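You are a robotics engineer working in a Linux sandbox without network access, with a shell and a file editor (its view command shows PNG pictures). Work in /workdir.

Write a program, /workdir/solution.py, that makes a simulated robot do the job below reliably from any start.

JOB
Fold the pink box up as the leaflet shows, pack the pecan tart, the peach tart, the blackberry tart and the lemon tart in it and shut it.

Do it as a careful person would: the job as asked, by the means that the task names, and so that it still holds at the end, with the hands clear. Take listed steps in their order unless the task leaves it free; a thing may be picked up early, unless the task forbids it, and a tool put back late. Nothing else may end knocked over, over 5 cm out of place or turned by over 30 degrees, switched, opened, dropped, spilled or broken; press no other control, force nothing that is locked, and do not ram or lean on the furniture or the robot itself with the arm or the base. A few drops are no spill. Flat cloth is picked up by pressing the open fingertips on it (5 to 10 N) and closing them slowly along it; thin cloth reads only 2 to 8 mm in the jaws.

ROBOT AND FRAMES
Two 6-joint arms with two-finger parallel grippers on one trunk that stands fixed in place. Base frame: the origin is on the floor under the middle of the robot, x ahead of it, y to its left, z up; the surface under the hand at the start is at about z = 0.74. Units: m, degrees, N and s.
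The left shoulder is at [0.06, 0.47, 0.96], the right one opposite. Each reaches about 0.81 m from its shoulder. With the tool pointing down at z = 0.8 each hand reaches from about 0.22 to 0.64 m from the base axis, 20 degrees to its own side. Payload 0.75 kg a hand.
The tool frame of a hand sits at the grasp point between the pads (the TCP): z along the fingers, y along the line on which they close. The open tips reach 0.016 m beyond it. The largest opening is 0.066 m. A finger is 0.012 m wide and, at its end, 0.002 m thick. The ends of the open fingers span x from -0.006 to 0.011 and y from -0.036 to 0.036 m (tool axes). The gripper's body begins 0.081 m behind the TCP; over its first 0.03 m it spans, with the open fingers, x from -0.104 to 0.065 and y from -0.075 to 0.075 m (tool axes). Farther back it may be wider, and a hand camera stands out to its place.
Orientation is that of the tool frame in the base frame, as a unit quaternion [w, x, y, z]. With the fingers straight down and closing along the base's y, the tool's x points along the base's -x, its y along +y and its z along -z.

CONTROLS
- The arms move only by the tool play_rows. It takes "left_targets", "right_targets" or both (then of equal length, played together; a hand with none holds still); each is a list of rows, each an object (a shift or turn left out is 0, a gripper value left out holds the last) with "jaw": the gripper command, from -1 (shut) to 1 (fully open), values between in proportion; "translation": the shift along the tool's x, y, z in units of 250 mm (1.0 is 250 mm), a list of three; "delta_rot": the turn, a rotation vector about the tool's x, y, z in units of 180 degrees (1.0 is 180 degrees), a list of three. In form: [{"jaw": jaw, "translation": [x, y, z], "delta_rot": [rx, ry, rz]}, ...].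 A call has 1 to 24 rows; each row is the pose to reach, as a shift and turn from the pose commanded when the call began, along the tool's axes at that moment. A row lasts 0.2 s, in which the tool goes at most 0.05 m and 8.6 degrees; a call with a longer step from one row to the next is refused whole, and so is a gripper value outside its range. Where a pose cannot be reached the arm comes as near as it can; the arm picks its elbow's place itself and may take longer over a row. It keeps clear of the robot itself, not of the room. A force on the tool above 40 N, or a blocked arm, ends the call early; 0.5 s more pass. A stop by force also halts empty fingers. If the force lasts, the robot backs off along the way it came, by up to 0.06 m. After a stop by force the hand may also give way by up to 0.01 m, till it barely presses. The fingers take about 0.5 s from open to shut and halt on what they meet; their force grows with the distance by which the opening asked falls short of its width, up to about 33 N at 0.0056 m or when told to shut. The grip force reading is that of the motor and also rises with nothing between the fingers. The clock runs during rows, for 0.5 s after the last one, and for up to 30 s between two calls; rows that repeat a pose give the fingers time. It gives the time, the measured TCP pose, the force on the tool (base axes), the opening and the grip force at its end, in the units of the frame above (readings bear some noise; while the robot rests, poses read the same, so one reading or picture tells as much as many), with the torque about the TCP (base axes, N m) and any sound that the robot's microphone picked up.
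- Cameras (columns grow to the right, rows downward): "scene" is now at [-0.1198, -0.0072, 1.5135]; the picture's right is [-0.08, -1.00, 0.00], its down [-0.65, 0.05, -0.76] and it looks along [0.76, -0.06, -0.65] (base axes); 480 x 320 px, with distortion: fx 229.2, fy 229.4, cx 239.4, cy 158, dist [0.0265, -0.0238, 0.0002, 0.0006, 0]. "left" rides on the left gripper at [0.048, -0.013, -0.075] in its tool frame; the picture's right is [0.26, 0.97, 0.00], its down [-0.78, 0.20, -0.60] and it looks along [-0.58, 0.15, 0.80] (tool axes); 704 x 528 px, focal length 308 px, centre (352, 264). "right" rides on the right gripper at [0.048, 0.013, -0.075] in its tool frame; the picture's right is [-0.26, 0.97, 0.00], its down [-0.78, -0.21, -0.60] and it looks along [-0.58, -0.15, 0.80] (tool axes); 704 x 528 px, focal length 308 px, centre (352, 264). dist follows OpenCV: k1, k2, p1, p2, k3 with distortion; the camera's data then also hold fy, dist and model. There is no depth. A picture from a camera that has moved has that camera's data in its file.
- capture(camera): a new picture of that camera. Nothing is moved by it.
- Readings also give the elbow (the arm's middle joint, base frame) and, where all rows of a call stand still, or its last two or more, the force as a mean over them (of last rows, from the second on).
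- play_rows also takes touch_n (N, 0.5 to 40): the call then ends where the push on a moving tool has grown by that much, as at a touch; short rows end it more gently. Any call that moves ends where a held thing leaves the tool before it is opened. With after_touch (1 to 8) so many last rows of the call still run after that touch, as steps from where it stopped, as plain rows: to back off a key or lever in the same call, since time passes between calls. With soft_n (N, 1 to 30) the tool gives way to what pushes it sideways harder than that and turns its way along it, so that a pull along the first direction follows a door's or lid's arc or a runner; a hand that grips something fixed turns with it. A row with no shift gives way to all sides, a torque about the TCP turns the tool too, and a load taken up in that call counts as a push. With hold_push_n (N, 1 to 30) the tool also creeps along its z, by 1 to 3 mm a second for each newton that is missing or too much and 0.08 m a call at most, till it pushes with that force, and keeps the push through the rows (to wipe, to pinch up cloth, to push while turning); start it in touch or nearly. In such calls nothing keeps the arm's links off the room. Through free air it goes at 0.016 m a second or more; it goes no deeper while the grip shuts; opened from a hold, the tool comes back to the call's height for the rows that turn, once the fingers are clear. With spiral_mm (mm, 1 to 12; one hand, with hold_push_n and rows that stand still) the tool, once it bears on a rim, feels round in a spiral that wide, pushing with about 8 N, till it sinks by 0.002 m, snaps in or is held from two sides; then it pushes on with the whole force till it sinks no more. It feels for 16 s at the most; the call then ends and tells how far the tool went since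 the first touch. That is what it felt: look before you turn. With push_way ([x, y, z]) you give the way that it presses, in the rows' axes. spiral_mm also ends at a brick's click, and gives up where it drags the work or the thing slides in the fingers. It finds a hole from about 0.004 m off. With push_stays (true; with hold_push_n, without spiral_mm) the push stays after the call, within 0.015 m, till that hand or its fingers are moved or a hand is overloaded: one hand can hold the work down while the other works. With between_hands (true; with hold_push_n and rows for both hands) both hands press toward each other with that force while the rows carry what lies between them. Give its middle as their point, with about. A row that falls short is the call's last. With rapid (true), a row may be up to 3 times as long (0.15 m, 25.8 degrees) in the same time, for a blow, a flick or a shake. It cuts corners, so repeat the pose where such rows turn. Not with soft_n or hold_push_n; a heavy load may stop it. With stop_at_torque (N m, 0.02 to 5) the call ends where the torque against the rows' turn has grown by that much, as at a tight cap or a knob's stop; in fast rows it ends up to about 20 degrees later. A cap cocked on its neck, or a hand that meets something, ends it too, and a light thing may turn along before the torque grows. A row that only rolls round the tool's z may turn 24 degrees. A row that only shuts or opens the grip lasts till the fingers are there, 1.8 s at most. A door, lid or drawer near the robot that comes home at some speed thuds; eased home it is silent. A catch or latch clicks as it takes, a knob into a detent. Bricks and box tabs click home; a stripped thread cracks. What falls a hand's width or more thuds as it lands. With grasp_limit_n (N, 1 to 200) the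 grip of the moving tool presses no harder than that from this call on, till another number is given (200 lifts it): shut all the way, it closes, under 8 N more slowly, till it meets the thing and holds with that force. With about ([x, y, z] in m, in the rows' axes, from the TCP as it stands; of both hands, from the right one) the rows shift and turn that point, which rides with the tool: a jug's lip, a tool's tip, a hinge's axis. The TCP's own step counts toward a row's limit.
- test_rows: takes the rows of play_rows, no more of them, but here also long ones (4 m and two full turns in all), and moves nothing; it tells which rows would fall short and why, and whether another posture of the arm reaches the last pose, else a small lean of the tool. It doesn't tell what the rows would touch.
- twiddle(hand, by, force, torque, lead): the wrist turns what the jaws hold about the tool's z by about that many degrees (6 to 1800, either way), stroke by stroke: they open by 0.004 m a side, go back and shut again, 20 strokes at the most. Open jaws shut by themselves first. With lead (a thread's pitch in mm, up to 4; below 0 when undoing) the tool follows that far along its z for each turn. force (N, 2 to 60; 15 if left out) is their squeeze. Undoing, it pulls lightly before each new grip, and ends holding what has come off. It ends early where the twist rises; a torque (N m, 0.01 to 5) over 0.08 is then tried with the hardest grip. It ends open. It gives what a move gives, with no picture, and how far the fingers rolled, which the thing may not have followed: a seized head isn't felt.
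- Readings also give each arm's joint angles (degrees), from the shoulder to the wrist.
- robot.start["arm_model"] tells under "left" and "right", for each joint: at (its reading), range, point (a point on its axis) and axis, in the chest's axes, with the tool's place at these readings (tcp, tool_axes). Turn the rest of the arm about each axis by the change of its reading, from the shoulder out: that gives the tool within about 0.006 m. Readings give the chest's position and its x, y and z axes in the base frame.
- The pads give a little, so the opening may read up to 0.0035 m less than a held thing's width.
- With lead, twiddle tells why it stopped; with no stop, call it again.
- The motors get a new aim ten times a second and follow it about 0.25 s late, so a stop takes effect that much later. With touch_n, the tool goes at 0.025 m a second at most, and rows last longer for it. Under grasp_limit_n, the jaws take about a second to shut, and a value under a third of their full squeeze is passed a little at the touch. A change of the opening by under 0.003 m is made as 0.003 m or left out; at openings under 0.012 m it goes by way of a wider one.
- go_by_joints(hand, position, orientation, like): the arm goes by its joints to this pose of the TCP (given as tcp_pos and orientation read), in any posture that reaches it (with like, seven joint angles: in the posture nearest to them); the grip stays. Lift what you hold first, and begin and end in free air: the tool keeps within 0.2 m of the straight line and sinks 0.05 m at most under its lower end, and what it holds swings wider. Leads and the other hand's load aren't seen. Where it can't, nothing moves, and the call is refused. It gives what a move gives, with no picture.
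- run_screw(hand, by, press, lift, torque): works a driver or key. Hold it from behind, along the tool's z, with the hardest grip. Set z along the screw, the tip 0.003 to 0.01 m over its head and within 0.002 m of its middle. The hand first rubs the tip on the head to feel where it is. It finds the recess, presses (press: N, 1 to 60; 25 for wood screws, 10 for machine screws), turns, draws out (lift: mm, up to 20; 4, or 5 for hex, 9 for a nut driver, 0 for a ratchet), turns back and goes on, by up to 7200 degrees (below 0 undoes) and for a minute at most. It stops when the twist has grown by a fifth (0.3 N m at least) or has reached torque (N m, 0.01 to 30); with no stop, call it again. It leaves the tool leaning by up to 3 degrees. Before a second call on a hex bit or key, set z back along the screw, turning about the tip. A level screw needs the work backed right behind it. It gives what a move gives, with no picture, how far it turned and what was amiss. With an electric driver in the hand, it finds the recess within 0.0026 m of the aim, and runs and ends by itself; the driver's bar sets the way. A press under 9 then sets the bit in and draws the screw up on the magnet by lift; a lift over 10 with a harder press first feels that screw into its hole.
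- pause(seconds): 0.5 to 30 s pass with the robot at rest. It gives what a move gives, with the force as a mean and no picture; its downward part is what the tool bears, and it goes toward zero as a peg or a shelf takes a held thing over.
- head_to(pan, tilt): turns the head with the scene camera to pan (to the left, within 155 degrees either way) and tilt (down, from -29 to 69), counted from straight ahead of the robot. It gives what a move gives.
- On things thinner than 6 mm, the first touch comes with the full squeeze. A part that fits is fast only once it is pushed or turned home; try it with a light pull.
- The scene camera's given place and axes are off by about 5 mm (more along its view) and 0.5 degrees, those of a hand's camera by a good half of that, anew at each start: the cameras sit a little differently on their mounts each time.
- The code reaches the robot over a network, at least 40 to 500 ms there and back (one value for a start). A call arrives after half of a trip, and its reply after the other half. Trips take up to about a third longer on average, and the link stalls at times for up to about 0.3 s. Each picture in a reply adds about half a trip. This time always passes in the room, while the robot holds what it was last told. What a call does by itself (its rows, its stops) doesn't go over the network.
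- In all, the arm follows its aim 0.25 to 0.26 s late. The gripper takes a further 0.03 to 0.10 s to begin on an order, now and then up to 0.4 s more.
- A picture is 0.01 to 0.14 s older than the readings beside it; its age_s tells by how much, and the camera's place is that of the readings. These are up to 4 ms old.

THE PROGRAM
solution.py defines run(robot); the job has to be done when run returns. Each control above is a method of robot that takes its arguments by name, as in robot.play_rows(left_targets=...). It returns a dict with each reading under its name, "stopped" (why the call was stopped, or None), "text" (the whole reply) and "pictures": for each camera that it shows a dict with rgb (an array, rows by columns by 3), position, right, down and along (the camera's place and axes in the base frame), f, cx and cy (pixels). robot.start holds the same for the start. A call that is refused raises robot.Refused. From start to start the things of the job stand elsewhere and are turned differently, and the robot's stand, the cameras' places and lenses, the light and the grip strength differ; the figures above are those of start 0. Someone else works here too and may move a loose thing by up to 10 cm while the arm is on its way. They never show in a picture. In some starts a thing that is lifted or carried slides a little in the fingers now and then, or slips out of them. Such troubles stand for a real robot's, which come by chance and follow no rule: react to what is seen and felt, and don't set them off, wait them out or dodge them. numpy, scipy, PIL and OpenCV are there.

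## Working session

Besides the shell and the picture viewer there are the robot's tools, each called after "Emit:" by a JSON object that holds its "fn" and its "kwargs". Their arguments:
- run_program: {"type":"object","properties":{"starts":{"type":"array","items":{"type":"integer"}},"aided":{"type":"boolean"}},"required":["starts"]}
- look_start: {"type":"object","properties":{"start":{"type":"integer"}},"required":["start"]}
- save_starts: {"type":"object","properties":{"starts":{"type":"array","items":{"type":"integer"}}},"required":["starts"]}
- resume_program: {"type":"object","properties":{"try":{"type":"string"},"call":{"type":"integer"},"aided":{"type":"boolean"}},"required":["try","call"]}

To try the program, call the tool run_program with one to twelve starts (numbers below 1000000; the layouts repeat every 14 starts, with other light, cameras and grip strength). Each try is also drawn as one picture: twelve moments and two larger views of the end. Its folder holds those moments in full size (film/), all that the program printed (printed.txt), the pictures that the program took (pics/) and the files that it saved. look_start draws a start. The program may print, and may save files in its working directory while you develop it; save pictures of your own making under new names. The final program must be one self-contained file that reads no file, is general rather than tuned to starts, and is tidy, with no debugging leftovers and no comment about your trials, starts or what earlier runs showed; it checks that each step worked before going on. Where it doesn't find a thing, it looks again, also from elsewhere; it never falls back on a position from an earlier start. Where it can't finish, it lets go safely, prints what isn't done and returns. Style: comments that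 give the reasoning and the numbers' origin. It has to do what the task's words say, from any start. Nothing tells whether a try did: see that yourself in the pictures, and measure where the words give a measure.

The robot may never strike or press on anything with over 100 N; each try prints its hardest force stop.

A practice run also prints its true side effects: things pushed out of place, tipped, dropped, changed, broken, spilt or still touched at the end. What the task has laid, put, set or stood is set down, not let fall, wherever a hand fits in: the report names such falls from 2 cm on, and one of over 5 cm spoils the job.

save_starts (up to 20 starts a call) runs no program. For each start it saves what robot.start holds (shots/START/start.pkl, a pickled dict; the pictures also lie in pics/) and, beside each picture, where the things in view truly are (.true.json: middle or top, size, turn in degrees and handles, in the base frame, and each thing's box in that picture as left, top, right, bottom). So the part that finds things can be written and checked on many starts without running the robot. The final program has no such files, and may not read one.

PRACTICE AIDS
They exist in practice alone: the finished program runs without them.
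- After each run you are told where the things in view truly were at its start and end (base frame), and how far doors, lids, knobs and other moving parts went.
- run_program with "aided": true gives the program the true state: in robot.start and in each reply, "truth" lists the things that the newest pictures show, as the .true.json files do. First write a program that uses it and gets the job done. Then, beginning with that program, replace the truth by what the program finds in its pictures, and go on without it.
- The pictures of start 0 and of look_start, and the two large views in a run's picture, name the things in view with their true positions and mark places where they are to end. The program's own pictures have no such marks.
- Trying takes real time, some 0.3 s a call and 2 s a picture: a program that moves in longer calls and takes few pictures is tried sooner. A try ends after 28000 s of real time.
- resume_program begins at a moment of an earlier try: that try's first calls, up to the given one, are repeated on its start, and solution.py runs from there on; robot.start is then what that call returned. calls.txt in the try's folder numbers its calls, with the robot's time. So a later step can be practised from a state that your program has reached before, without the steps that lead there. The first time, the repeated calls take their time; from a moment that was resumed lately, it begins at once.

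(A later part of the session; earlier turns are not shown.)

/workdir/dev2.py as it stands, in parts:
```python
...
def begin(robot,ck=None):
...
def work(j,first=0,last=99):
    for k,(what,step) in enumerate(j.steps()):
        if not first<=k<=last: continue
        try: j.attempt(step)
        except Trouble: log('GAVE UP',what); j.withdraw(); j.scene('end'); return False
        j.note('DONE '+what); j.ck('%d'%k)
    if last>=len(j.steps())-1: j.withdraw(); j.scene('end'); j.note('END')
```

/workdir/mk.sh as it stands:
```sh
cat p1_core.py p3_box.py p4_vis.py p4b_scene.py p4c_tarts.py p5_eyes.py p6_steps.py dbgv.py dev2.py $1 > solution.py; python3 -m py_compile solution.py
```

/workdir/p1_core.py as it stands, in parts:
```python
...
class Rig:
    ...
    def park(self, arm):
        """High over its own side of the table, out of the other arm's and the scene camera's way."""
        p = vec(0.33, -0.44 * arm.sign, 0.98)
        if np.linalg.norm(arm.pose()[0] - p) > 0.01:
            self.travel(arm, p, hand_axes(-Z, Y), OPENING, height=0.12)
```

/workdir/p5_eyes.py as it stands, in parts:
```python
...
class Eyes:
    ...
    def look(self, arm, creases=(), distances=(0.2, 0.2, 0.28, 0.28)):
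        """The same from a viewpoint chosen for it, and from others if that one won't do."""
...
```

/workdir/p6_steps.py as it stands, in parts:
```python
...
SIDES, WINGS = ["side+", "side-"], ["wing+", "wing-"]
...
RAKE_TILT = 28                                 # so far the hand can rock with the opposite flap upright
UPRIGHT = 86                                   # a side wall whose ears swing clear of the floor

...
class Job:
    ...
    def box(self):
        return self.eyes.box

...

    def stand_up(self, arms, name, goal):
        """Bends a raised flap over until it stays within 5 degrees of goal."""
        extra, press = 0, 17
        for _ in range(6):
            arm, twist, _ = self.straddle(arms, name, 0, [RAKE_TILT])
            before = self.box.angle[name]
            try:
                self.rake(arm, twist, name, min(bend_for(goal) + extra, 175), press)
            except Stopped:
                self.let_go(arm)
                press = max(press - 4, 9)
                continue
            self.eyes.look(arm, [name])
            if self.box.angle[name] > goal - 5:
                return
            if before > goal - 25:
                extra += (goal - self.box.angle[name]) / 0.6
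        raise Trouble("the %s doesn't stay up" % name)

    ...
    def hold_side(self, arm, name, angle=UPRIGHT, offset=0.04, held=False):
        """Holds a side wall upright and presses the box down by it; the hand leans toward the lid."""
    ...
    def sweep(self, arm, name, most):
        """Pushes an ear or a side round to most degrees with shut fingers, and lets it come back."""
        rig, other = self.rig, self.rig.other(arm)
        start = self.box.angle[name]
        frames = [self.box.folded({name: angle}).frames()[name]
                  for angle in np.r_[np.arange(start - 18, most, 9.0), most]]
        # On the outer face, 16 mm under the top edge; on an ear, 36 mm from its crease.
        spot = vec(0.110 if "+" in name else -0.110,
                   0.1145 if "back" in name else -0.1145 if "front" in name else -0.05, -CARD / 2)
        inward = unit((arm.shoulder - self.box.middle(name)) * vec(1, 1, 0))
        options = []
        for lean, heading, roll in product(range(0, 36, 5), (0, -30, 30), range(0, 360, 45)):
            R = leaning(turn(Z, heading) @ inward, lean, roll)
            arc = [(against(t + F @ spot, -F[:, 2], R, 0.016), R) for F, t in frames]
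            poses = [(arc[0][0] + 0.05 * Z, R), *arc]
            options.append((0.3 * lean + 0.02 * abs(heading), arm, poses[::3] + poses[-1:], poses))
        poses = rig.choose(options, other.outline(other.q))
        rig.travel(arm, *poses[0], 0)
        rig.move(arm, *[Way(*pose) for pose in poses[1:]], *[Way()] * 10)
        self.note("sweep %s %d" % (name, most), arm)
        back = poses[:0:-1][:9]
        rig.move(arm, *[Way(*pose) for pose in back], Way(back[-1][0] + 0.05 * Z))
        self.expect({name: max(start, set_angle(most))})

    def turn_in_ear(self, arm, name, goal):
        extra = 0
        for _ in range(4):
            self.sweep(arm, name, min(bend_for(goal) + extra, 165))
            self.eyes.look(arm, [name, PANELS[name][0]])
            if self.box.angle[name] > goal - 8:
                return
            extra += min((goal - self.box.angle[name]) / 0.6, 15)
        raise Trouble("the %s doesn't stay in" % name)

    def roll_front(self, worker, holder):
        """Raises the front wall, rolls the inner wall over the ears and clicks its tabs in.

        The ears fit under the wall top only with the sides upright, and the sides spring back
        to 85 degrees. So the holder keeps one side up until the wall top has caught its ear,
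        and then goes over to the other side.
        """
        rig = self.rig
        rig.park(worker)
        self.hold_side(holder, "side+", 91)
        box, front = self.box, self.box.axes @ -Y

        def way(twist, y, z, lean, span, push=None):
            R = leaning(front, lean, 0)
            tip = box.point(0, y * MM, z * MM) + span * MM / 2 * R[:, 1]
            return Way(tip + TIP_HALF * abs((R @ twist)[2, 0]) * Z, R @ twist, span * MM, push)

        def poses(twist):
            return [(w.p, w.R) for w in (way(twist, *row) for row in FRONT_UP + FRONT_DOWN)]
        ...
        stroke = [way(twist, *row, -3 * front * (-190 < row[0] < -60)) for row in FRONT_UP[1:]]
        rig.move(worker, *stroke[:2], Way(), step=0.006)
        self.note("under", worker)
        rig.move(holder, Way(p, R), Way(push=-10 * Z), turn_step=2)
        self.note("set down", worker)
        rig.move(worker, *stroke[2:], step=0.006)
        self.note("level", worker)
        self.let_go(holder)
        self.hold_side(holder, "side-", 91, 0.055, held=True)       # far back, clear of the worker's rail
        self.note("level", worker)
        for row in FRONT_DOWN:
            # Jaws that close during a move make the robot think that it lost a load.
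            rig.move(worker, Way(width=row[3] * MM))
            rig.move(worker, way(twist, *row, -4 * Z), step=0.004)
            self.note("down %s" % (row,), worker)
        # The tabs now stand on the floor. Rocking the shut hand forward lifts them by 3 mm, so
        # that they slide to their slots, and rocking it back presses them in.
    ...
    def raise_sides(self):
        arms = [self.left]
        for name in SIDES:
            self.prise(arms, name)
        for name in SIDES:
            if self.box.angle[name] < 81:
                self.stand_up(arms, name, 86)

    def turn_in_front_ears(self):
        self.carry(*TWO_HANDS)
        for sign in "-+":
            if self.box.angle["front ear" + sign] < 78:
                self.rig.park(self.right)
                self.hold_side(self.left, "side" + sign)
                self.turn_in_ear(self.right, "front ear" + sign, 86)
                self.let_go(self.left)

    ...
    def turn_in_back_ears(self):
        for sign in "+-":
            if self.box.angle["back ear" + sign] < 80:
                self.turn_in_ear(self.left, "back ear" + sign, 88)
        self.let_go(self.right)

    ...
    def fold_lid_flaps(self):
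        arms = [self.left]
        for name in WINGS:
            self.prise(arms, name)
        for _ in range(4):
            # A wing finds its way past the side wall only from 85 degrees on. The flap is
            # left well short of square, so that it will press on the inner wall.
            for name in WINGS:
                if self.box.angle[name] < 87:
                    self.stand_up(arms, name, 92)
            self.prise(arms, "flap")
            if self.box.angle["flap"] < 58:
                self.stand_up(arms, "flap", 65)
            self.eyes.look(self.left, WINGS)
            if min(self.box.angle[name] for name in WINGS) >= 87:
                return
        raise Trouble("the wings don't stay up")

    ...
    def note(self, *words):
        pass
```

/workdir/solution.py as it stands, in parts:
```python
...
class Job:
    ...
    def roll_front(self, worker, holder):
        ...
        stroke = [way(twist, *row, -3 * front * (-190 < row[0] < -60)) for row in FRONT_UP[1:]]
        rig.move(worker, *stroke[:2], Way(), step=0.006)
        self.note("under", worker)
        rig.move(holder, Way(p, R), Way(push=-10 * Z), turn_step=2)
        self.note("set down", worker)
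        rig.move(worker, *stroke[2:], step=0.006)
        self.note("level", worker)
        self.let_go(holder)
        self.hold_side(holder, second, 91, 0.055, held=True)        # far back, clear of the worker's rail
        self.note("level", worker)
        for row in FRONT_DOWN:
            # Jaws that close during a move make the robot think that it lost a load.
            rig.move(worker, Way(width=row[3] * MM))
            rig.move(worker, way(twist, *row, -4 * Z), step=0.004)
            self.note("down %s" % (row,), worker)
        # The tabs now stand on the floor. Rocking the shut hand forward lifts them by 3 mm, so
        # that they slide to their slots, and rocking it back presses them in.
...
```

```bash
cd /workdir && python3 - <<'E'
s=open('p6_steps.py').read()
def rep(a,b):
    global s
    assert s.count(a)==1,(s.count(a),a)
    s=s.replace(a,b)
rep('''    def stand_up(self, arms, name, goal):
        """Bends a raised flap over until it stays within 5 degrees of goal."""
        extra, press = 0, 17
        for _ in range(6):
''','''    def stand_up(self, arms, name, goal, good, least):
        """Rakes a flap, aiming at goal degrees, until it stays at good; from the fourth stroke on least will do."""
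        extra, press = 0, 17
        for enough in [good] * 3 + [least] * 3:
''')
rep('''            if self.box.angle[name] > goal - 5:
                return
            if before''','''            if self.box.angle[name] > enough:
                return
            if before''')
rep('''            if self.box.angle[name] < 81:
                self.stand_up(arms, name, 86)
''','''            # Under 81 degrees, a side holds its ear so high that the front wall can't roll over it.
            if self.box.angle[name] < 84:
                self.stand_up(arms, name, goal=92, good=84, least=81)
''')
rep('self.stand_up(arms, name, 92)','self.stand_up(arms, name, goal=92, good=87, least=87)')
rep('self.stand_up(arms, "flap", 65)','self.stand_up(arms, "flap", goal=65, good=60, least=58)')
rep('np.arange(start - 18, most, 9.0)','np.arange(start - 22, most, 9.0)')
rep('''    def turn_in_ear(self, arm, name, goal):
        extra = 0
        for _ in range(4):
''','''    def turn_in_ear(self, arm, name, goal, good):
        """Sweeps an ear, aiming at goal degrees, until it stays at good; from the third stroke on 78 will do."""
        extra = 0
        for enough in (good, good, 78, 78):
''')
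rep('''            if self.box.angle[name] > goal - 8:
''','''            if self.box.angle[name] > enough:
''')
rep('self.turn_in_ear(self.right, "front ear" + sign, 86)','self.turn_in_ear(self.right, "front ear" + sign, goal=86, good=83)')
rep('self.turn_in_ear(self.left, "back ear" + sign, 88)','self.turn_in_ear(self.left, "back ear" + sign, goal=88, good=80)')
rep('''        to 85 degrees. So the holder keeps one side up until the wall top has caught its ear,
        and then goes over to the other side.
        """
        rig = self.rig
        rig.park(worker)
        self.hold_side(holder, "side+", 91)
''','''        to about 85 degrees. So the holder keeps the slacker side up until the wall top has caught
        its ear, and then goes over to the other side.
        """
        rig = self.rig
        rig.park(worker)
        with suppress(Trouble):
            self.eyes.look(holder, SIDES)
        # Within what the camera can tell, the far side comes first: the holder's wrist has more room there.
        first, second = SIDES if self.box.angle["side+"] < self.box.angle["side-"] + SWAP else SIDES[::-1]
        self.note("first " + first)
        self.hold_side(holder, first, 91)
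''')
rep('self.hold_side(holder, "side-", 91, 0.055, held=True)       # far','self.hold_side(holder, second, 91, 0.055, held=True)        # far')
rep('UPRIGHT = 86 ','SWAP = 1.5\nUPRIGHT = 86 ')
open('p6_steps.py','w').write(s)
E
cat > e5.py <<'E'
def main(robot):
    global SWAP
    SWAP=-30
    j,done=begin(robot); work(j)
E
sh mk.sh e5.py; cat p3_box.py | head -60
```

```text
# ---------------------------------------------------------------- the box

CARD = 0.003
# The blank, in mm, as measured from above. The origin is the middle of the floor and y runs
# toward the lid. Each panel: parent, and its outline, which starts with the crease and runs
# counterclockwise. A name that ends in "+" has a mirror image at negative x.
_BLANK = {
    "floor": (None, [(-76.7, -81.5), (76.7, -81.5), (76.7, 81.5), (-76.7, 81.5)]),
    "side+": ("floor", [(76.5, 78.5), (76.5, -78.5), (127.7, -78.5), (127.7, 78.5)]),
    "front ear+": ("side+", [(125.8, -78.5), (79.7, -78.5), (79.7, -138), (115.5, -138), (125.8, -118)]),
    "back ear+": ("side+", [(79.5, 78.5), (125.8, 78.5), (125.8, 116.5), (115.5, 136.8), (79.5, 136.8)]),
    "front wall": ("floor", [(78, -81.5), (-78, -81.5), (-78, -132.7), (78, -132.7)]),
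    "wall top": ("front wall", [(74, -132.7), (-74, -132.7), (-74, -139.3), (74, -139.3)]),
    "inner wall": ("wall top", [(72.7, -139.3), (-72.7, -139.3), (-72.7, -188.2), (-59.5, -188.2),
                                (-59, -191.2), (-26.5, -191.2), (-26, -188.2), (26, -188.2),
                                (26.5, -191.2), (59, -191.2), (59.5, -188.2), (72.7, -188.2)]),
    "back wall": ("floor", [(-76.6, 81.5), (76.6, 81.5), (76.6, 133), (-76.6, 133)]),
    "lid": ("back wall", [(-72.3, 133), (72.3, 133), (72.3, 285.5), (-72.3, 285.5)]),
    "wing+": ("lid", [(71.5, 278.8), (71.5, 138), (80, 140.5), (88, 145), (97.2, 155), (107.3, 170),
                      (115, 185.5), (115, 263)]),
    "flap": ("lid", [(-68, 285.5), (68, 285.5), (55.3, 328.3), (-55.3, 328.3)]),
}
PANELS = {}
for _name, (_parent, _outline) in _BLANK.items():
    _outline = np.array(_outline) * MM
    PANELS[_name] = _parent, _outline
    if _name.endswith("+"):
        PANELS[_name.replace("+", "-")] = (_parent.replace("+", "-"),
                                           np.roll(_outline[::-1], 2, axis=0) * [-1, 1])
CREASES = [name for name in PANELS if name != "floor"]


class Box:
    """Where the box stands and how far each crease is folded, in degrees."""

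    def __init__(self, x, y, yaw):
        self.x, self.y, self.yaw = x, y, yaw
        self.angle = dict.fromkeys(CREASES, 0.0)

    def copy(self, **changes):
        twin = Box(self.x, self.y, self.yaw)
        twin.angle = dict(self.angle)
        twin.__dict__.update(changes)
        return twin

    def folded(self, angles):
        return self.copy(angle={**self.angle, **angles})

    @property
    def axes(self):
        return turn(Z, self.yaw)

    def point(self, x, y, z):
        """A point given from the middle of the floor, with z from the table."""
        return vec(self.x, self.y, TABLE) + self.axes @ vec(x, y, z)

    def frames(self):
        """For each panel (R, t), which take the flat blank's mid-plane to the base frame."""
```

Emit:
{"fn": "run_program", "kwargs": {"starts": [71,81,33,36,37,39,41,42,45,46,48,51], "aided": true}}

```text
start 71: the program ran to its end; ended at 983 s after 421 calls; force stops 0; side effects: none; picture: runs/095_start71/film.png
truly, at the start (base frame, m): pink box middle [0.434, 0.19, 0.741], turned -159.0 degrees; pecan tart middle [0.645, -0.215, 0.755], turned -143.0 degrees; pink box inside top [0.435, 0.189, 0.743], turned -159.0 degrees; peach tart middle [0.58, -0.264, 0.755], turned -106.0 degrees; blackberry tart middle [0.699, -0.287, 0.755], turned -69.0 degrees; lemon tart middle [0.634, -0.336, 0.755], turned -32.0 degrees; pink box right back ear middle [0.378, 0.054, 0.741], turned to 0.0 degrees (shut 90.0, open 0.0); pink box right side middle [0.339, 0.153, 0.741], turned to -0.0 degrees (shut 90.0, open 0.0); pink box back wall middle [0.473, 0.091, 0.741], turned to -0.0 degrees (shut 90.0, open 0.0); pink box right lid wing middle [0.426, -0.041, 0.741], turned to 0.0 degrees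 (shut 90.0, open 0.0); pink box lid middle [0.511, -0.004, 0.741], turned to 0.0 degrees (shut 90.0, open 0.0); pink box right front ear middle [0.3, 0.253, 0.741], turned to -0.0 degrees (shut 90.0, open 0.0); pink box front wall middle [0.395, 0.29, 0.741], turned to -0.0 degrees (shut 90.0, open 0.0); pink box left back ear middle [0.568, 0.128, 0.741], turned to 0.0 degrees (shut 90.0, open 0.0); pink box left side middle [0.529, 0.228, 0.741], turned to -0.0 degrees (shut 90.0, open 0.0); pink box wall top middle [0.384, 0.317, 0.741], turned to -0.0 degrees (shut 90.0, open 0.0)
truly, at the end (base frame, m): pink box middle [0.43, 0.044, 0.741], turned 1.0 degrees; pecan tart middle [0.645, -0.215, 0.755], turned -143.0 degrees; pink box inside top [0.43, 0.046, 0.743], turned 1.0 degrees; peach tart middle [0.58, -0.264, 0.755], turned -106.0 degrees; blackberry tart middle [0.699, -0.287, 0.755], turned -69.0 degrees; lemon tart middle [0.634, -0.336, 0.755], turned -32.0 degrees; pink box lid flap middle [0.427, 0.319, 0.857], turned to 0.0 degrees (shut 90.0, open 0.0); pink box left lid wing middle [0.337, 0.237, 0.809], turned to 0.5 degrees (shut 90.0, open 0.0); pink box lid middle [0.428, 0.235, 0.808], turned to -0.9 degrees (shut 90.0, open 0.0); pink box right lid wing middle [0.52, 0.239, 0.809], turned to 0.1 degrees (shut 90.0, open 0.0); pink box back wall middle [0.429, 0.148, 0.755], turned to 31.7 degrees (shut 90.0, open 0.0); pink box left back ear middle [0.381, 0.125, 0.767], turned to 84.2 degrees (shut 90.0, open 0.0); pink box right back ear middle [0.477, 0.125, 0.767], turned to 85.5 degrees (shut 90.0, open 0.0); small baking sheet middle [0.639, -0.275, 0.744], turned -143.0 degrees
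truly, parts that move: pink box right back ear turns from 90 (shut) to 0 (open) degrees: 0 at the start, -34.7 to 150 on the way, 85.5 at the end; pink box right side turns from 90 (shut) to 0 (open) degrees: -0 at the start, -0 to 149.4 on the way, 90.1 at the end; pink box back wall turns from 90 (shut) to 0 (open) degrees: -0 at the start, -0.3 to 87.9 on the way, 31.7 at the end; pink box right lid wing turns from 90 (shut) to 0 (open) degrees: 0 at the start, 0 to 0.2 on the way, 0.1 at the end; pink box lid turns from 90 (shut) to 0 (open) degrees: 0 at the start, -0.9 to 0.1 on the way, -0.9 at the end; pink box right front ear turns from 90 (shut) to 0 (open) degrees: -0 at the start, -34.3 to 155.9 on the way, 89.6 at the end; pink box front wall turns from 90 (shut) to 0 (open) degrees: -0 at the start, -0 to 90.6 on the way, 89.5 at the end; pink box left back ear turns from 90 (shut) to 0 (open) degrees: 0 at the start, -17.6 to 148.2 on the way, 84.2 at the end

start 81: the program ran to its end; ended at 1232 s after 532 calls; force stops 0; side effects: none; picture: runs/095_start81/film.png
truly, at the start (base frame, m): pink box middle [0.437, 0.082, 0.741], turned -7.0 degrees; pecan tart middle [0.542, -0.351, 0.755], turned 49.0 degrees; pink box inside top [0.437, 0.083, 0.743], turned -7.0 degrees; peach tart middle [0.597, -0.289, 0.755], turned 86.0 degrees; blackberry tart middle [0.475, -0.292, 0.755], turned 123.0 degrees; lemon tart middle [0.529, -0.23, 0.755], turned 160.0 degrees; pink box left side middle [0.335, 0.094, 0.741], turned to -0.0 degrees (shut 90.0, open 0.0); pink box left front ear middle [0.323, -0.013, 0.741], turned to -0.0 degrees (shut 90.0, open 0.0); small baking sheet middle [0.536, -0.291, 0.744], turned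 49.0 degrees; pink box front wall middle [0.424, -0.025, 0.741], turned to -0.0 degrees (shut 90.0, open 0.0); pink box wall top middle [0.421, -0.054, 0.741], turned to -0.0 degrees (shut 90.0, open 0.0); pink box inner wall middle [0.417, -0.082, 0.741], turned to 0.0 degrees (shut 90.0, open 0.0); pink box left back ear middle [0.348, 0.2, 0.741], turned to 0.0 degrees (shut 90.0, open 0.0); pink box back wall middle [0.449, 0.188, 0.741], turned to -0.0 degrees (shut 90.0, open 0.0); pink box right side middle [0.538, 0.07, 0.741], turned to -0.0 degrees (shut 90.0, open 0.0); pink box right front ear middle [0.525, -0.037, 0.741], turned to -0.0 degrees (shut 90.0, open 0.0)
truly, at the end (base frame, m): pink box middle [0.418, -0.035, 0.741], turned 1.0 degrees; pecan tart middle [0.447, -0.002, 0.754], turned -116.0 degrees; peach tart middle [0.387, -0.008, 0.754], turned -139.0 degrees; blackberry tart middle [0.449, -0.064, 0.754], turned -128.0 degrees; small baking sheet middle [0.536, -0.291, 0.744], turned 49.0 degrees; pink box wall top middle [0.42, -0.114, 0.793], turned to 81.4 degrees (shut 90.0, open 0.0); pink box front wall middle [0.42, -0.117, 0.767], turned to 89.5 degrees (shut 90.0, open 0.0); pink box inner wall middle [0.42, -0.11, 0.768], turned to 97.7 degrees (shut 90.0, open 0.0); pink box lid flap middle [0.42, -0.105, 0.77], turned to 86.8 degrees (shut 90.0, open 0.0)
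truly, parts that move: pink box left side turns from 90 (shut) to 0 (open) degrees: -0 at the start, -0 to 146.4 on the way, 89.5 at the end; pink box left front ear turns from 90 (shut) to 0 (open) degrees: -0 at the start, -27.3 to 145.9 on the way, 89.6 at the end; pink box front wall turns from 90 (shut) to 0 (open) degrees: -0 at the start, -0 to 90.6 on the way, 89.5 at the end; pink box wall top turns from 90 (shut) to 0 (open) degrees: -0 at the start, -0.1 to 98.8 on the way, 81.4 at the end; pink box inner wall turns from 90 (shut) to 0 (open) degrees: 0 at the start, 0 to 111.1 on the way, 97.7 at the end; pink box left back ear turns from 90 (shut) to 0 (open) degrees: 0 at the start, -27.2 to 147.3 on the way, 89.4 at the end; pink box back wall turns from 90 (shut) to 0 (open) degrees: -0 at the start, -0.3 to 89.9 on the way, 87.5 at the end; pink box right side turns from 90 (shut) to 0 (open) degrees: -0 at the start, -0 to 147.4 on the way, 89.5 at the end

start 33: the program ran to its end; ended at 1402 s after 653 calls; force stops 1, the hardest at 40 N; side effects: none; picture: runs/095_start33/film.png
truly, at the start (base frame, m): pink box middle [0.477, 0.072, 0.741], turned -9.0 degrees; pecan tart middle [0.458, -0.381, 0.755], turned 41.0 degrees; pink box inside top [0.478, 0.074, 0.743], turned -9.0 degrees; peach tart middle [0.52, -0.328, 0.755], turned 78.0 degrees; blackberry tart middle [0.399, -0.313, 0.755], turned 115.0 degrees; lemon tart middle [0.461, -0.26, 0.755], turned 152.0 degrees; pink box left front ear middle [0.36, -0.018, 0.741], turned to -0.0 degrees (shut 90.0, open 0.0); pink box left side middle [0.376, 0.088, 0.741], turned to -0.0 degrees (shut 90.0, open 0.0); small baking sheet middle [0.459, -0.32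, 0.744], turned 41.0 degrees; pink box front wall middle [0.461, -0.034, 0.741], turned to -0.0 degrees (shut 90.0, open 0.0); pink box wall top middle [0.456, -0.062, 0.741], turned to -0.0 degrees (shut 90.0, open 0.0); pink box inner wall middle [0.452, -0.09, 0.741], turned to 0.0 degrees (shut 90.0, open 0.0); pink box left back ear middle [0.393, 0.194, 0.741], turned to 0.0 degrees (shut 90.0, open 0.0); pink box back wall middle [0.494, 0.178, 0.741], turned to -0.0 degrees (shut 90.0, open 0.0); pink box right front ear middle [0.561, -0.05, 0.741], turned to -0.0 degrees (shut 90.0, open 0.0); pink box right side middle [0.578, 0.056, 0.741], turned to -0.0 degrees (shut 90.0, open 0.0)
truly, at the end (base frame, m): pink box middle [0.42, -0.037, 0.741], turned 1.0 degrees; pecan tart middle [0.39, -0.003, 0.754], turned -180.0 degrees; peach tart middle [0.447, -0.006, 0.754], turned -87.0 degrees; blackberry tart middle [0.451, -0.066, 0.754], turned -141.0 degrees; small baking sheet middle [0.459, -0.32, 0.744], turned 41.0 degrees; pink box wall top middle [0.422, -0.115, 0.793], turned to 80.9 degrees (shut 90.0, open 0.0); pink box front wall middle [0.422, -0.118, 0.767], turned to 89.5 degrees (shut 90.0, open 0.0); pink box inner wall middle [0.421, -0.111, 0.768], turned to 98.2 degrees (shut 90.0, open 0.0); pink box lid flap middle [0.421, -0.107, 0.771], turned to 87.1 degrees (shut 90.0, open 0.0)
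truly, parts that move: pink box left front ear turns from 90 (shut) to 0 (open) degrees: -0 at the start, -24.4 to 152.8 on the way, 89.6 at the end; pink box left side turns from 90 (shut) to 0 (open) degrees: -0 at the start, -0 to 145.2 on the way, 89.5 at the end; pink box front wall turns from 90 (shut) to 0 (open) degrees: -0 at the start, -0 to 90.5 on the way, 89.5 at the end; pink box wall top turns from 90 (shut) to 0 (open) degrees: -0 at the start, -0.1 to 98.5 on the way, 80.9 at the end; pink box inner wall turns from 90 (shut) to 0 (open) degrees: 0 at the start, -0.1 to 110.8 on the way, 98.2 at the end; pink box left back ear turns from 90 (shut) to 0 (open) degrees: 0 at the start, -24.3 to 149.3 on the way, 89.4 at the end; pink box back wall turns from 90 (shut) to 0 (open) degrees: -0 at the start, -0.5 to 89.8 on the way, 87.5 at the end; pink box right front ear turns from 90 (shut) to 0 (open) degrees: -0 at the start, -25.5 to 162.4 on the way, 89.6 at the end

start 36: the program ran to its end; ended at 1283 s after 574 calls; force stops 2, the hardest at 40 N; side effects: none; picture: runs/095_start36/film.png
truly, at the start (base frame, m): pink box middle [0.445, 0.049, 0.741], turned 1.0 degrees; pecan tart middle [0.453, -0.267, 0.755], turned -179.0 degrees; pink box inside top [0.445, 0.051, 0.743], turned 1.0 degrees; peach tart middle [0.371, -0.269, 0.755], turned -142.0 degrees; blackberry tart middle [0.455, -0.357, 0.755], turned -105.0 degrees; lemon tart middle [0.373, -0.359, 0.755], turned -68.0 degrees; pink box left side middle [0.343, 0.048, 0.741], turned to -0.0 degrees (shut 90.0, open 0.0); pink box left front ear middle [0.344, -0.059, 0.741], turned to -0.0 degrees (shut 90.0, open 0.0); pink box left back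 ear middle [0.342, 0.155, 0.741], turned to 0.0 degrees (shut 90.0, open 0.0); pink box front wall middle [0.446, -0.058, 0.741], turned to -0.0 degrees (shut 90.0, open 0.0); pink box back wall middle [0.444, 0.157, 0.741], turned to -0.0 degrees (shut 90.0, open 0.0); pink box wall top middle [0.446, -0.087, 0.741], turned to -0.0 degrees (shut 90.0, open 0.0); pink box inner wall middle [0.446, -0.115, 0.741], turned to 0.0 degrees (shut 90.0, open 0.0); small baking sheet middle [0.413, -0.313, 0.744], turned -179.0 degrees; pink box right side middle [0.547, 0.05, 0.741], turned to -0.0 degrees (shut 90.0, open 0.0); pink box right front ear middle [0.548, -0.057, 0.741], turned to -0.0 degrees (shut 90.0, open 0.0)
truly, at the end (base frame, m): pink box middle [0.421, -0.045, 0.741], turned 1.0 degrees; pecan tart middle [0.388, -0.012, 0.754], turned 121.0 degrees; peach tart middle [0.451, -0.014, 0.754], turned 40.0 degrees; blackberry tart middle [0.452, -0.073, 0.754], turned 13.0 degrees; small baking sheet middle [0.413, -0.313, 0.744], turned -179.0 degrees; pink box wall top middle [0.422, -0.123, 0.793], turned to 80.2 degrees (shut 90.0, open 0.0); pink box front wall middle [0.422, -0.126, 0.767], turned to 89.5 degrees (shut 90.0, open 0.0); pink box inner wall middle [0.422, -0.119, 0.768], turned to 98.8 degrees (shut 90.0, open 0.0); pink box lid flap middle [0.422, -0.116, 0.765], turned to 88.0 degrees (shut 90.0, open 0.0)
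truly, parts that move: pink box left side turns from 90 (shut) to 0 (open) degrees: -0 at the start, -0 to 143.8 on the way, 89.5 at the end; pink box left front ear turns from 90 (shut) to 0 (open) degrees: -0 at the start, -16 to 153 on the way, 89.6 at the end; pink box left back ear turns from 90 (shut) to 0 (open) degrees: 0 at the start, -16.3 to 143.9 on the way, 89.7 at the end; pink box front wall turns from 90 (shut) to 0 (open) degrees: -0 at the start, -0 to 90.5 on the way, 89.5 at the end; pink box back wall turns from 90 (shut) to 0 (open) degrees: -0 at the start, -0.7 to 90.2 on the way, 90.2 at the end; pink box wall top turns from 90 (shut) to 0 (open) degrees: -0 at the start, -0.2 to 97.8 on the way, 80.2 at the end; pink box inner wall turns from 90 (shut) to 0 (open) degrees: 0 at the start, -0.1 to 107 on the way, 98.8 at the end; pink box right side turns from 90 (shut) to 0 (open) degrees: -0 at the start, -0 to 149.2 on the way, 89.5 at the end

start 37: the program ran to its end; ended at 1175 s after 553 calls; force stops 0; side effects: none; picture: runs/095_start37/film.png
truly, at the start (base frame, m): pink box middle [0.473, 0.034, 0.741], turned 7.0 degrees; pecan tart middle [0.4, -0.243, 0.755], turned -99.0 degrees; pink box inside top [0.473, 0.036, 0.743], turned 7.0 degrees; peach tart middle [0.388, -0.324, 0.755], turned -62.0 degrees; blackberry tart middle [0.489, -0.257, 0.755], turned -25.0 degrees; lemon tart middle [0.477, -0.338, 0.755], turned 12.0 degrees; pink box left side middle [0.372, 0.022, 0.741], turned to -0.0 degrees (shut 90.0, open 0.0); small baking sheet middle [0.438, -0.29, 0.744], turned -99.0 degrees; pink box left back ear middle [0.359, 0.128, 0.741], turned to 0.0 degrees (shut 90.0, open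 0.0); pink box left front ear middle [0.385, -0.085, 0.741], turned to -0.0 degrees (shut 90.0, open 0.0); pink box back wall middle [0.46, 0.141, 0.741], turned to -0.0 degrees (shut 90.0, open 0.0); pink box left lid wing middle [0.356, 0.234, 0.741], turned to 0.0 degrees (shut 90.0, open 0.0); pink box front wall middle [0.486, -0.072, 0.741], turned to -0.0 degrees (shut 90.0, open 0.0); pink box wall top middle [0.49, -0.101, 0.741], turned to -0.0 degrees (shut 90.0, open 0.0); pink box lid middle [0.447, 0.242, 0.741], turned to 0.0 degrees (shut 90.0, open 0.0); pink box right side middle [0.574, 0.047, 0.741], turned to -0.0 degrees (shut 90.0, open 0.0)
truly, at the end (base frame, m): pink box middle [0.424, -0.037, 0.741], turned 1.0 degrees; pecan tart middle [0.394, -0.008, 0.754], turned 23.0 degrees; peach tart middle [0.454, -0.006, 0.754], turned 118.0 degrees; blackberry tart middle [0.459, -0.071, 0.754], turned 79.0 degrees; small baking sheet middle [0.438, -0.29, 0.744], turned -99.0 degrees; pink box wall top middle [0.425, -0.116, 0.793], turned to 81.0 degrees (shut 90.0, open 0.0); pink box front wall middle [0.425, -0.119, 0.767], turned to 89.5 degrees (shut 90.0, open 0.0); pink box inner wall middle [0.425, -0.112, 0.768], turned to 98.1 degrees (shut 90.0, open 0.0); pink box lid flap middle [0.425, -0.109, 0.765], turned to 87.9 degrees (shut 90.0, open 0.0)
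truly, parts that move: pink box left side turns from 90 (shut) to 0 (open) degrees: -0 at the start, -0 to 144.6 on the way, 89.5 at the end; pink box left back ear turns from 90 (shut) to 0 (open) degrees: 0 at the start, -22.8 to 144.7 on the way, 89.7 at the end; pink box left front ear turns from 90 (shut) to 0 (open) degrees: -0 at the start, -22.9 to 151.3 on the way, 89.6 at the end; pink box back wall turns from 90 (shut) to 0 (open) degrees: -0 at the start, -0.7 to 90.2 on the way, 90.1 at the end; pink box left lid wing turns from 90 (shut) to 0 (open) degrees: 0 at the start, 0 to 160 on the way, 89.9 at the end; pink box front wall turns from 90 (shut) to 0 (open) degrees: -0 at the start, -0 to 90.6 on the way, 89.5 at the end; pink box wall top turns from 90 (shut) to 0 (open) degrees: -0 at the start, -0.1 to 98.8 on the way, 81 at the end; pink box lid turns from 90 (shut) to 0 (open) degrees: 0 at the start, -1.6 to 92.3 on the way, 92.3 at the end

start 39: the program ran to its end; ended at 1189 s after 505 calls; force stops 0; side effects: none; picture: runs/095_start39/film.png
truly, at the start (base frame, m): pink box middle [0.437, 0.082, 0.741], turned -7.0 degrees; pecan tart middle [0.543, -0.351, 0.755], turned 49.0 degrees; pink box inside top [0.437, 0.084, 0.743], turned -7.0 degrees; peach tart middle [0.597, -0.289, 0.755], turned 86.0 degrees; blackberry tart middle [0.475, -0.291, 0.755], turned 123.0 degrees; lemon tart middle [0.529, -0.23, 0.755], turned 160.0 degrees; pink box left side middle [0.335, 0.094, 0.741], turned to -0.0 degrees (shut 90.0, open 0.0); pink box left front ear middle [0.323, -0.013, 0.741], turned to -0.0 degrees (shut 90.0, open 0.0); pink box left back ear middle [0.348, 0.2, 0.741], turned to 0.0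 degrees (shut 90.0, open 0.0); pink box front wall middle [0.424, -0.025, 0.741], turned to -0.0 degrees (shut 90.0, open 0.0); pink box wall top middle [0.421, -0.053, 0.741], turned to -0.0 degrees (shut 90.0, open 0.0); pink box back wall middle [0.449, 0.188, 0.741], turned to -0.0 degrees (shut 90.0, open 0.0); pink box inner wall middle [0.417, -0.082, 0.741], turned to 0.0 degrees (shut 90.0, open 0.0); pink box right side middle [0.538, 0.07, 0.741], turned to -0.0 degrees (shut 90.0, open 0.0); pink box right front ear middle [0.525, -0.037, 0.741], turned to -0.0 degrees (shut 90.0, open 0.0); pink box left lid wing middle [0.37, 0.304, 0.741], turned to 0.0 degrees (shut 90.0, open 0.0)
truly, at the end (base frame, m): pink box middle [0.42, -0.035, 0.741], turned 2.0 degrees; pecan tart middle [0.388, -0.008, 0.754], turned -175.0 degrees; peach tart middle [0.449, -0.002, 0.754], turned -79.0 degrees; blackberry tart middle [0.451, -0.064, 0.754], turned -132.0 degrees; small baking sheet middle [0.536, -0.29, 0.744], turned 49.0 degrees; pink box wall top middle [0.423, -0.113, 0.793], turned to 81.2 degrees (shut 90.0, open 0.0); pink box front wall middle [0.423, -0.117, 0.767], turned to 89.5 degrees (shut 90.0, open 0.0); pink box inner wall middle [0.423, -0.11, 0.768], turned to 97.9 degrees (shut 90.0, open 0.0); pink box lid flap middle [0.422, -0.105, 0.77], turned to 86.8 degrees (shut 90.0, open 0.0)
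truly, parts that move: pink box left side turns from 90 (shut) to 0 (open) degrees: -0 at the start, -0 to 146.2 on the way, 89.5 at the end; pink box left front ear turns from 90 (shut) to 0 (open) degrees: -0 at the start, -27 to 147.3 on the way, 89.6 at the end; pink box left back ear turns from 90 (shut) to 0 (open) degrees: 0 at the start, -27 to 145.6 on the way, 89.4 at the end; pink box front wall turns from 90 (shut) to 0 (open) degrees: -0 at the start, -0 to 90.6 on the way, 89.5 at the end; pink box wall top turns from 90 (shut) to 0 (open) degrees: -0 at the start, -0.1 to 98.9 on the way, 81.2 at the end; pink box back wall turns from 90 (shut) to 0 (open) degrees: -0 at the start, -0.3 to 89.5 on the way, 87.5 at the end; pink box inner wall turns from 90 (shut) to 0 (open) degrees: 0 at the start, -0.1 to 111.2 on the way, 97.9 at the end; pink box right side turns from 90 (shut) to 0 (open) degrees: -0 at the start, -0 to 147.9 on the way, 89.5 at the end

start 41: the program ran to its end; ended at 1153 s after 511 calls; force stops 0; side effects: none; picture: runs/095_start41/film.png
truly, at the start (base frame, m): pink box middle [0.35, 0.053, 0.741], turned 4.0 degrees; pecan tart middle [0.443, -0.221, 0.755], turned -139.0 degrees; pink box inside top [0.35, 0.055, 0.743], turned 4.0 degrees; peach tart middle [0.381, -0.275, 0.755], turned -102.0 degrees; blackberry tart middle [0.501, -0.29, 0.755], turned -65.0 degrees; lemon tart middle [0.439, -0.343, 0.755], turned -28.0 degrees; small baking sheet middle [0.441, -0.282, 0.744], turned -139.0 degrees; pink box left side middle [0.248, 0.046, 0.741], turned to -0.0 degrees (shut 90.0, open 0.0); pink box inner wall middle [0.361, -0.111, 0.741], turned to 0.0 degrees (shut 90.0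, open 0.0); pink box left front ear middle [0.255, -0.061, 0.741], turned to -0.0 degrees (shut 90.0, open 0.0); pink box front wall middle [0.357, -0.054, 0.741], turned to -0.0 degrees (shut 90.0, open 0.0); pink box left back ear middle [0.24, 0.152, 0.741], turned to 0.0 degrees (shut 90.0, open 0.0); pink box wall top middle [0.359, -0.083, 0.741], turned to -0.0 degrees (shut 90.0, open 0.0); pink box back wall middle [0.342, 0.16, 0.741], turned to -0.0 degrees (shut 90.0, open 0.0); pink box right side middle [0.452, 0.06, 0.741], turned to -0.0 degrees (shut 90.0, open 0.0); pink box right front ear middle [0.459, -0.047, 0.741], turned to -0.0 degrees (shut 90.0, open 0.0)
truly, at the end (base frame, m): pink box middle [0.412, -0.037, 0.741], turned 1.0 degrees; pecan tart middle [0.379, -0.005, 0.754], turned 147.0 degrees; peach tart middle [0.44, -0.006, 0.754], turned -102.0 degrees; blackberry tart middle [0.444, -0.065, 0.754], turned 55.0 degrees; small baking sheet middle [0.441, -0.282, 0.744], turned -139.0 degrees; pink box wall top middle [0.413, -0.116, 0.793], turned to 80.7 degrees (shut 90.0, open 0.0); pink box front wall middle [0.413, -0.119, 0.767], turned to 89.5 degrees (shut 90.0, open 0.0); pink box inner wall middle [0.413, -0.112, 0.768], turned to 98.4 degrees (shut 90.0, open 0.0); pink box lid flap middle [0.413, -0.107, 0.772], turned to 87.3 degrees (shut 90.0, open 0.0)
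truly, parts that move: pink box left side turns from 90 (shut) to 0 (open) degrees: -0 at the start, -0 to 149.8 on the way, 89.5 at the end; pink box inner wall turns from 90 (shut) to 0 (open) degrees: 0 at the start, -0.1 to 108.1 on the way, 98.4 at the end; pink box left front ear turns from 90 (shut) to 0 (open) degrees: -0 at the start, -31.9 to 152.3 on the way, 89.6 at the end; pink box front wall turns from 90 (shut) to 0 (open) degrees: -0 at the start, -0 to 90.6 on the way, 89.5 at the end; pink box left back ear turns from 90 (shut) to 0 (open) degrees: 0 at the start, -32.3 to 155 on the way, 89.4 at the end; pink box wall top turns from 90 (shut) to 0 (open) degrees: -0 at the start, -0.1 to 98.9 on the way, 80.7 at the end; pink box back wall turns from 90 (shut) to 0 (open) degrees: -0 at the start, -0.5 to 89.7 on the way, 87.5 at the end; pink box right side turns from 90 (shut) to 0 (open) degrees: -0 at the start, -0 to 148.2 on the way, 90.4 at the end

start 42: the program ran to its end; ended at 1132 s after 525 calls; force stops 1, the hardest at 40 N; side effects: none; picture: runs/095_start42/film.png
truly, at the start (base frame, m): pink box middle [0.462, 0.066, 0.741], turned 5.0 degrees; pecan tart middle [0.445, -0.363, 0.755], turned 66.0 degrees; pink box inside top [0.462, 0.067, 0.743], turned 5.0 degrees; peach tart middle [0.479, -0.288, 0.755], turned 103.0 degrees; blackberry tart middle [0.363, -0.326, 0.755], turned 140.0 degrees; lemon tart middle [0.397, -0.251, 0.755], turned 177.0 degrees; pink box left side middle [0.361, 0.057, 0.741], turned to -0.0 degrees (shut 90.0, open 0.0); pink box left back ear middle [0.352, 0.163, 0.741], turned to 0.0 degrees (shut 90.0, open 0.0); pink box left front ear middle [0.37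, -0.05, 0.741], turned to -0.0 degrees (shut 90.0, open 0.0); small baking sheet middle [0.421, -0.307, 0.744], turned 66.0 degrees; pink box back wall middle [0.453, 0.173, 0.741], turned to -0.0 degrees (shut 90.0, open 0.0); pink box front wall middle [0.472, -0.041, 0.741], turned to -0.0 degrees (shut 90.0, open 0.0); pink box wall top middle [0.474, -0.07, 0.741], turned to -0.0 degrees (shut 90.0, open 0.0); pink box inner wall middle [0.477, -0.098, 0.741], turned to 0.0 degrees (shut 90.0, open 0.0); pink box left lid wing middle [0.353, 0.27, 0.741], turned to 0.0 degrees (shut 90.0, open 0.0); pink box right side middle [0.564, 0.075, 0.741], turned to -0.0 degrees (shut 90.0, open 0.0)
truly, at the end (base frame, m): pink box middle [0.419, -0.04, 0.741], turned 1.0 degrees; pecan tart middle [0.448, -0.011, 0.754], turned 85.0 degrees; peach tart middle [0.389, -0.008, 0.754], turned -137.0 degrees; lemon tart middle [0.451, -0.073, 0.754], turned -79.0 degrees; small baking sheet middle [0.421, -0.307, 0.744], turned 66.0 degrees; pink box wall top middle [0.42, -0.119, 0.793], turned to 80.2 degrees (shut 90.0, open 0.0); pink box front wall middle [0.42, -0.122, 0.767], turned to 89.5 degrees (shut 90.0, open 0.0); pink box inner wall middle [0.42, -0.115, 0.768], turned to 98.9 degrees (shut 90.0, open 0.0); pink box lid flap middle [0.42, -0.111, 0.765], turned to 87.3 degrees (shut 90.0, open 0.0)
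truly, parts that move: pink box left side turns from 90 (shut) to 0 (open) degrees: -0 at the start, -0 to 149.4 on the way, 89.5 at the end; pink box left back ear turns from 90 (shut) to 0 (open) degrees: 0 at the start, -31 to 148.3 on the way, 89.6 at the end; pink box left front ear turns from 90 (shut) to 0 (open) degrees: -0 at the start, -30.6 to 151.8 on the way, 89.6 at the end; pink box back wall turns from 90 (shut) to 0 (open) degrees: -0 at the start, -0.4 to 89.6 on the way, 89.6 at the end; pink box front wall turns from 90 (shut) to 0 (open) degrees: -0 at the start, -0 to 90.7 on the way, 89.5 at the end; pink box wall top turns from 90 (shut) to 0 (open) degrees: -0 at the start, -0.1 to 97.6 on the way, 80.2 at the end; pink box inner wall turns from 90 (shut) to 0 (open) degrees: 0 at the start, -0.1 to 112.8 on the way, 98.9 at the end; pink box left lid wing turns from 90 (shut) to 0 (open) degrees: 0 at the start, 0 to 161.3 on the way, 90.5 at the end

start 45: the program ran to its end; ended at 1232 s after 535 calls; force stops 0; side effects: none; picture: runs/095_start45/film.png
truly, at the start (base frame, m): pink box middle [0.469, 0.258, 0.741], turned 24.0 degrees; pecan tart middle [0.511, -0.235, 0.755], turned -88.0 degrees; pink box inside top [0.468, 0.26, 0.743], turned 24.0 degrees; peach tart middle [0.514, -0.317, 0.755], turned -51.0 degrees; blackberry tart middle [0.601, -0.231, 0.755], turned -14.0 degrees; lemon tart middle [0.604, -0.313, 0.755], turned 23.0 degrees; pink box left front ear middle [0.419, 0.119, 0.741], turned to -0.0 degrees (shut 90.0, open 0.0); pink box left side middle [0.375, 0.217, 0.741], turned to -0.0 degrees (shut 90.0, open 0.0); pink box wall top middle [0.524, 0.134, 0.741], turned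 to -0.0 degrees (shut 90.0, open 0.0); pink box front wall middle [0.512, 0.16, 0.741], turned to -0.0 degrees (shut 90.0, open 0.0); pink box inner wall middle [0.535, 0.108, 0.741], turned to 0.0 degrees (shut 90.0, open 0.0); small baking sheet middle [0.558, -0.274, 0.744], turned -88.0 degrees; pink box left back ear middle [0.333, 0.315, 0.741], turned to 0.0 degrees (shut 90.0, open 0.0); pink box right front ear middle [0.606, 0.201, 0.741], turned to -0.0 degrees (shut 90.0, open 0.0); pink box back wall middle [0.426, 0.356, 0.741], turned to -0.0 degrees (shut 90.0, open 0.0); pink box right side middle [0.563, 0.299, 0.741], turned to -0.0 degrees (shut 90.0, open 0.0)
truly, at the end (base frame, m): pink box middle [0.426, -0.038, 0.741], turned 2.0 degrees; pecan tart middle [0.395, -0.008, 0.754], turned 32.0 degrees; pink box inside top [0.426, -0.037, 0.743], turned 2.0 degrees; peach tart middle [0.452, -0.008, 0.754], turned 147.0 degrees; blackberry tart middle [0.455, -0.066, 0.754], turned -88.0 degrees; small baking sheet middle [0.558, -0.274, 0.744], turned -88.0 degrees; pink box wall top middle [0.429, -0.117, 0.793], turned to 79.9 degrees (shut 90.0, open 0.0); pink box front wall middle [0.429, -0.12, 0.767], turned to 89.5 degrees (shut 90.0, open 0.0); pink box inner wall middle [0.429, -0.113, 0.768], turned to 99.2 degrees (shut 90.0, open 0.0); pink box lid flap middle [0.429, -0.109, 0.765], turned to 86.3 degrees (shut 90.0, open 0.0)
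truly, parts that move: pink box left front ear turns from 90 (shut) to 0 (open) degrees: -0 at the start, -25.4 to 148.9 on the way, 89.6 at the end; pink box left side turns from 90 (shut) to 0 (open) degrees: -0 at the start, -0 to 145.6 on the way, 89.6 at the end; pink box wall top turns from 90 (shut) to 0 (open) degrees: -0 at the start, -0.1 to 98.8 on the way, 79.9 at the end; pink box front wall turns from 90 (shut) to 0 (open) degrees: -0 at the start, -0 to 90.5 on the way, 89.5 at the end; pink box inner wall turns from 90 (shut) to 0 (open) degrees: 0 at the start, 0 to 109.7 on the way, 99.2 at the end; pink box left back ear turns from 90 (shut) to 0 (open) degrees: 0 at the start, -25.4 to 144.5 on the way, 90.6 at the end; pink box right front ear turns from 90 (shut) to 0 (open) degrees: -0 at the start, -30.7 to 156.6 on the way, 89.6 at the end; pink box back wall turns from 90 (shut) to 0 (open) degrees: -0 at the start, -0.3 to 88.8 on the way, 88.8 at the end

start 46: the program ran to its end; ended at 1205 s after 520 calls; force stops 2, the hardest at 40 N; side effects: none; picture: runs/095_start46/film.png
truly, at the start (base frame, m): pink box middle [0.392, 0.07, 0.741], turned -31.0 degrees; pecan tart middle [0.587, -0.27, 0.755], turned 166.0 degrees; pink box inside top [0.393, 0.072, 0.743], turned -31.0 degrees; peach tart middle [0.508, -0.251, 0.755], turned -157.0 degrees; blackberry tart middle [0.566, -0.358, 0.755], turned -120.0 degrees; lemon tart middle [0.486, -0.338, 0.755], turned -83.0 degrees; pink box front wall middle [0.337, -0.022, 0.741], turned to -0.0 degrees (shut 90.0, open 0.0); pink box wall top middle [0.322, -0.046, 0.741], turned to -0.0 degrees (shut 90.0, open 0.0); pink box inner wall middle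 [0.307, -0.071, 0.741], turned to 0.0 degrees (shut 90.0, open 0.0); pink box left front ear middle [0.249, 0.031, 0.741], turned to -0.0 degrees (shut 90.0, open 0.0); pink box left side middle [0.305, 0.123, 0.741], turned to -0.0 degrees (shut 90.0, open 0.0); pink box right front ear middle [0.424, -0.075, 0.741], turned to -0.0 degrees (shut 90.0, open 0.0); pink box right side middle [0.48, 0.017, 0.741], turned to -0.0 degrees (shut 90.0, open 0.0); pink box back wall middle [0.448, 0.162, 0.741], turned to -0.0 degrees (shut 90.0, open 0.0); pink box left back ear middle [0.36, 0.214, 0.741], turned to 0.0 degrees (shut 90.0, open 0.0); pink box right back ear middle [0.535, 0.109, 0.741], turned to 0.0 degrees (shut 90.0, open 0.0)
truly, at the end (base frame, m): pink box middle [0.422, -0.04, 0.741], turned 1.0 degrees; pecan tart middle [0.39, -0.009, 0.754], turned 118.0 degrees; peach tart middle [0.452, -0.007, 0.754], turned -158.0 degrees; blackberry tart middle [0.39, -0.069, 0.754], turned -89.0 degrees; lemon tart middle [0.45, -0.069, 0.754], turned 37.0 degrees; small baking sheet middle [0.537, -0.304, 0.744], turned 166.0 degrees; pink box wall top middle [0.424, -0.119, 0.793], turned to 80.9 degrees (shut 90.0, open 0.0); pink box front wall middle [0.424, -0.122, 0.767], turned to 89.5 degrees (shut 90.0, open 0.0); pink box inner wall middle [0.424, -0.115, 0.768], turned to 98.2 degrees (shut 90.0, open 0.0); pink box lid flap middle [0.424, -0.112, 0.765], turned to 87.7 degrees (shut 90.0, open 0.0)
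truly, parts that move: pink box front wall turns from 90 (shut) to 0 (open) degrees: -0 at the start, -0 to 90.6 on the way, 89.5 at the end; pink box wall top turns from 90 (shut) to 0 (open) degrees: -0 at the start, -0.1 to 98.9 on the way, 80.9 at the end; pink box inner wall turns from 90 (shut) to 0 (open) degrees: 0 at the start, -0.1 to 111.8 on the way, 98.2 at the end; pink box left front ear turns from 90 (shut) to 0 (open) degrees: -0 at the start, -27.9 to 149.8 on the way, 89.6 at the end; pink box left side turns from 90 (shut) to 0 (open) degrees: -0 at the start, -0 to 146.8 on the way, 89.5 at the end; pink box right front ear turns from 90 (shut) to 0 (open) degrees: -0 at the start, -20.2 to 160.1 on the way, 89.6 at the end; pink box right side turns from 90 (shut) to 0 (open) degrees: -0 at the start, -0 to 145.7 on the way, 89.5 at the end; pink box back wall turns from 90 (shut) to 0 (open) degrees: -0 at the start, -0.2 to 90 on the way, 90 at the end

start 48: the program ran to its end; ended at 1352 s after 556 calls; force stops 1, the hardest at 40 N; side effects: none; picture: runs/095_start48/film.png
truly, at the start (base frame, m): pink box middle [0.468, 0.009, 0.741], turned 6.0 degrees; pecan tart middle [0.444, -0.359, 0.755], turned 104.0 degrees; pink box inside top [0.467, 0.01, 0.743], turned 6.0 degrees; peach tart middle [0.425, -0.279, 0.755], turned 141.0 degrees; blackberry tart middle [0.357, -0.38, 0.755], turned 178.0 degrees; lemon tart middle [0.338, -0.3, 0.755], turned -145.0 degrees; pink box left side middle [0.366, -0.003, 0.741], turned to -0.0 degrees (shut 90.0, open 0.0); pink box left back ear middle [0.355, 0.104, 0.741], turned to 0.0 degrees (shut 90.0, open 0.0); pink box left front ear middle [0.378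, -0.109, 0.741], turned to -0.0 degrees (shut 90.0, open 0.0); small baking sheet middle [0.391, -0.33, 0.744], turned 104.0 degrees; pink box back wall middle [0.456, 0.115, 0.741], turned to -0.0 degrees (shut 90.0, open 0.0); pink box left lid wing middle [0.353, 0.21, 0.741], turned to 0.0 degrees (shut 90.0, open 0.0); pink box front wall middle [0.479, -0.098, 0.741], turned to -0.0 degrees (shut 90.0, open 0.0); pink box wall top middle [0.482, -0.127, 0.741], turned to -0.0 degrees (shut 90.0, open 0.0); pink box inner wall middle [0.485, -0.155, 0.741], turned to 0.0 degrees (shut 90.0, open 0.0); pink box lid middle [0.445, 0.217, 0.741], turned to 0.0 degrees (shut 90.0, open 0.0)
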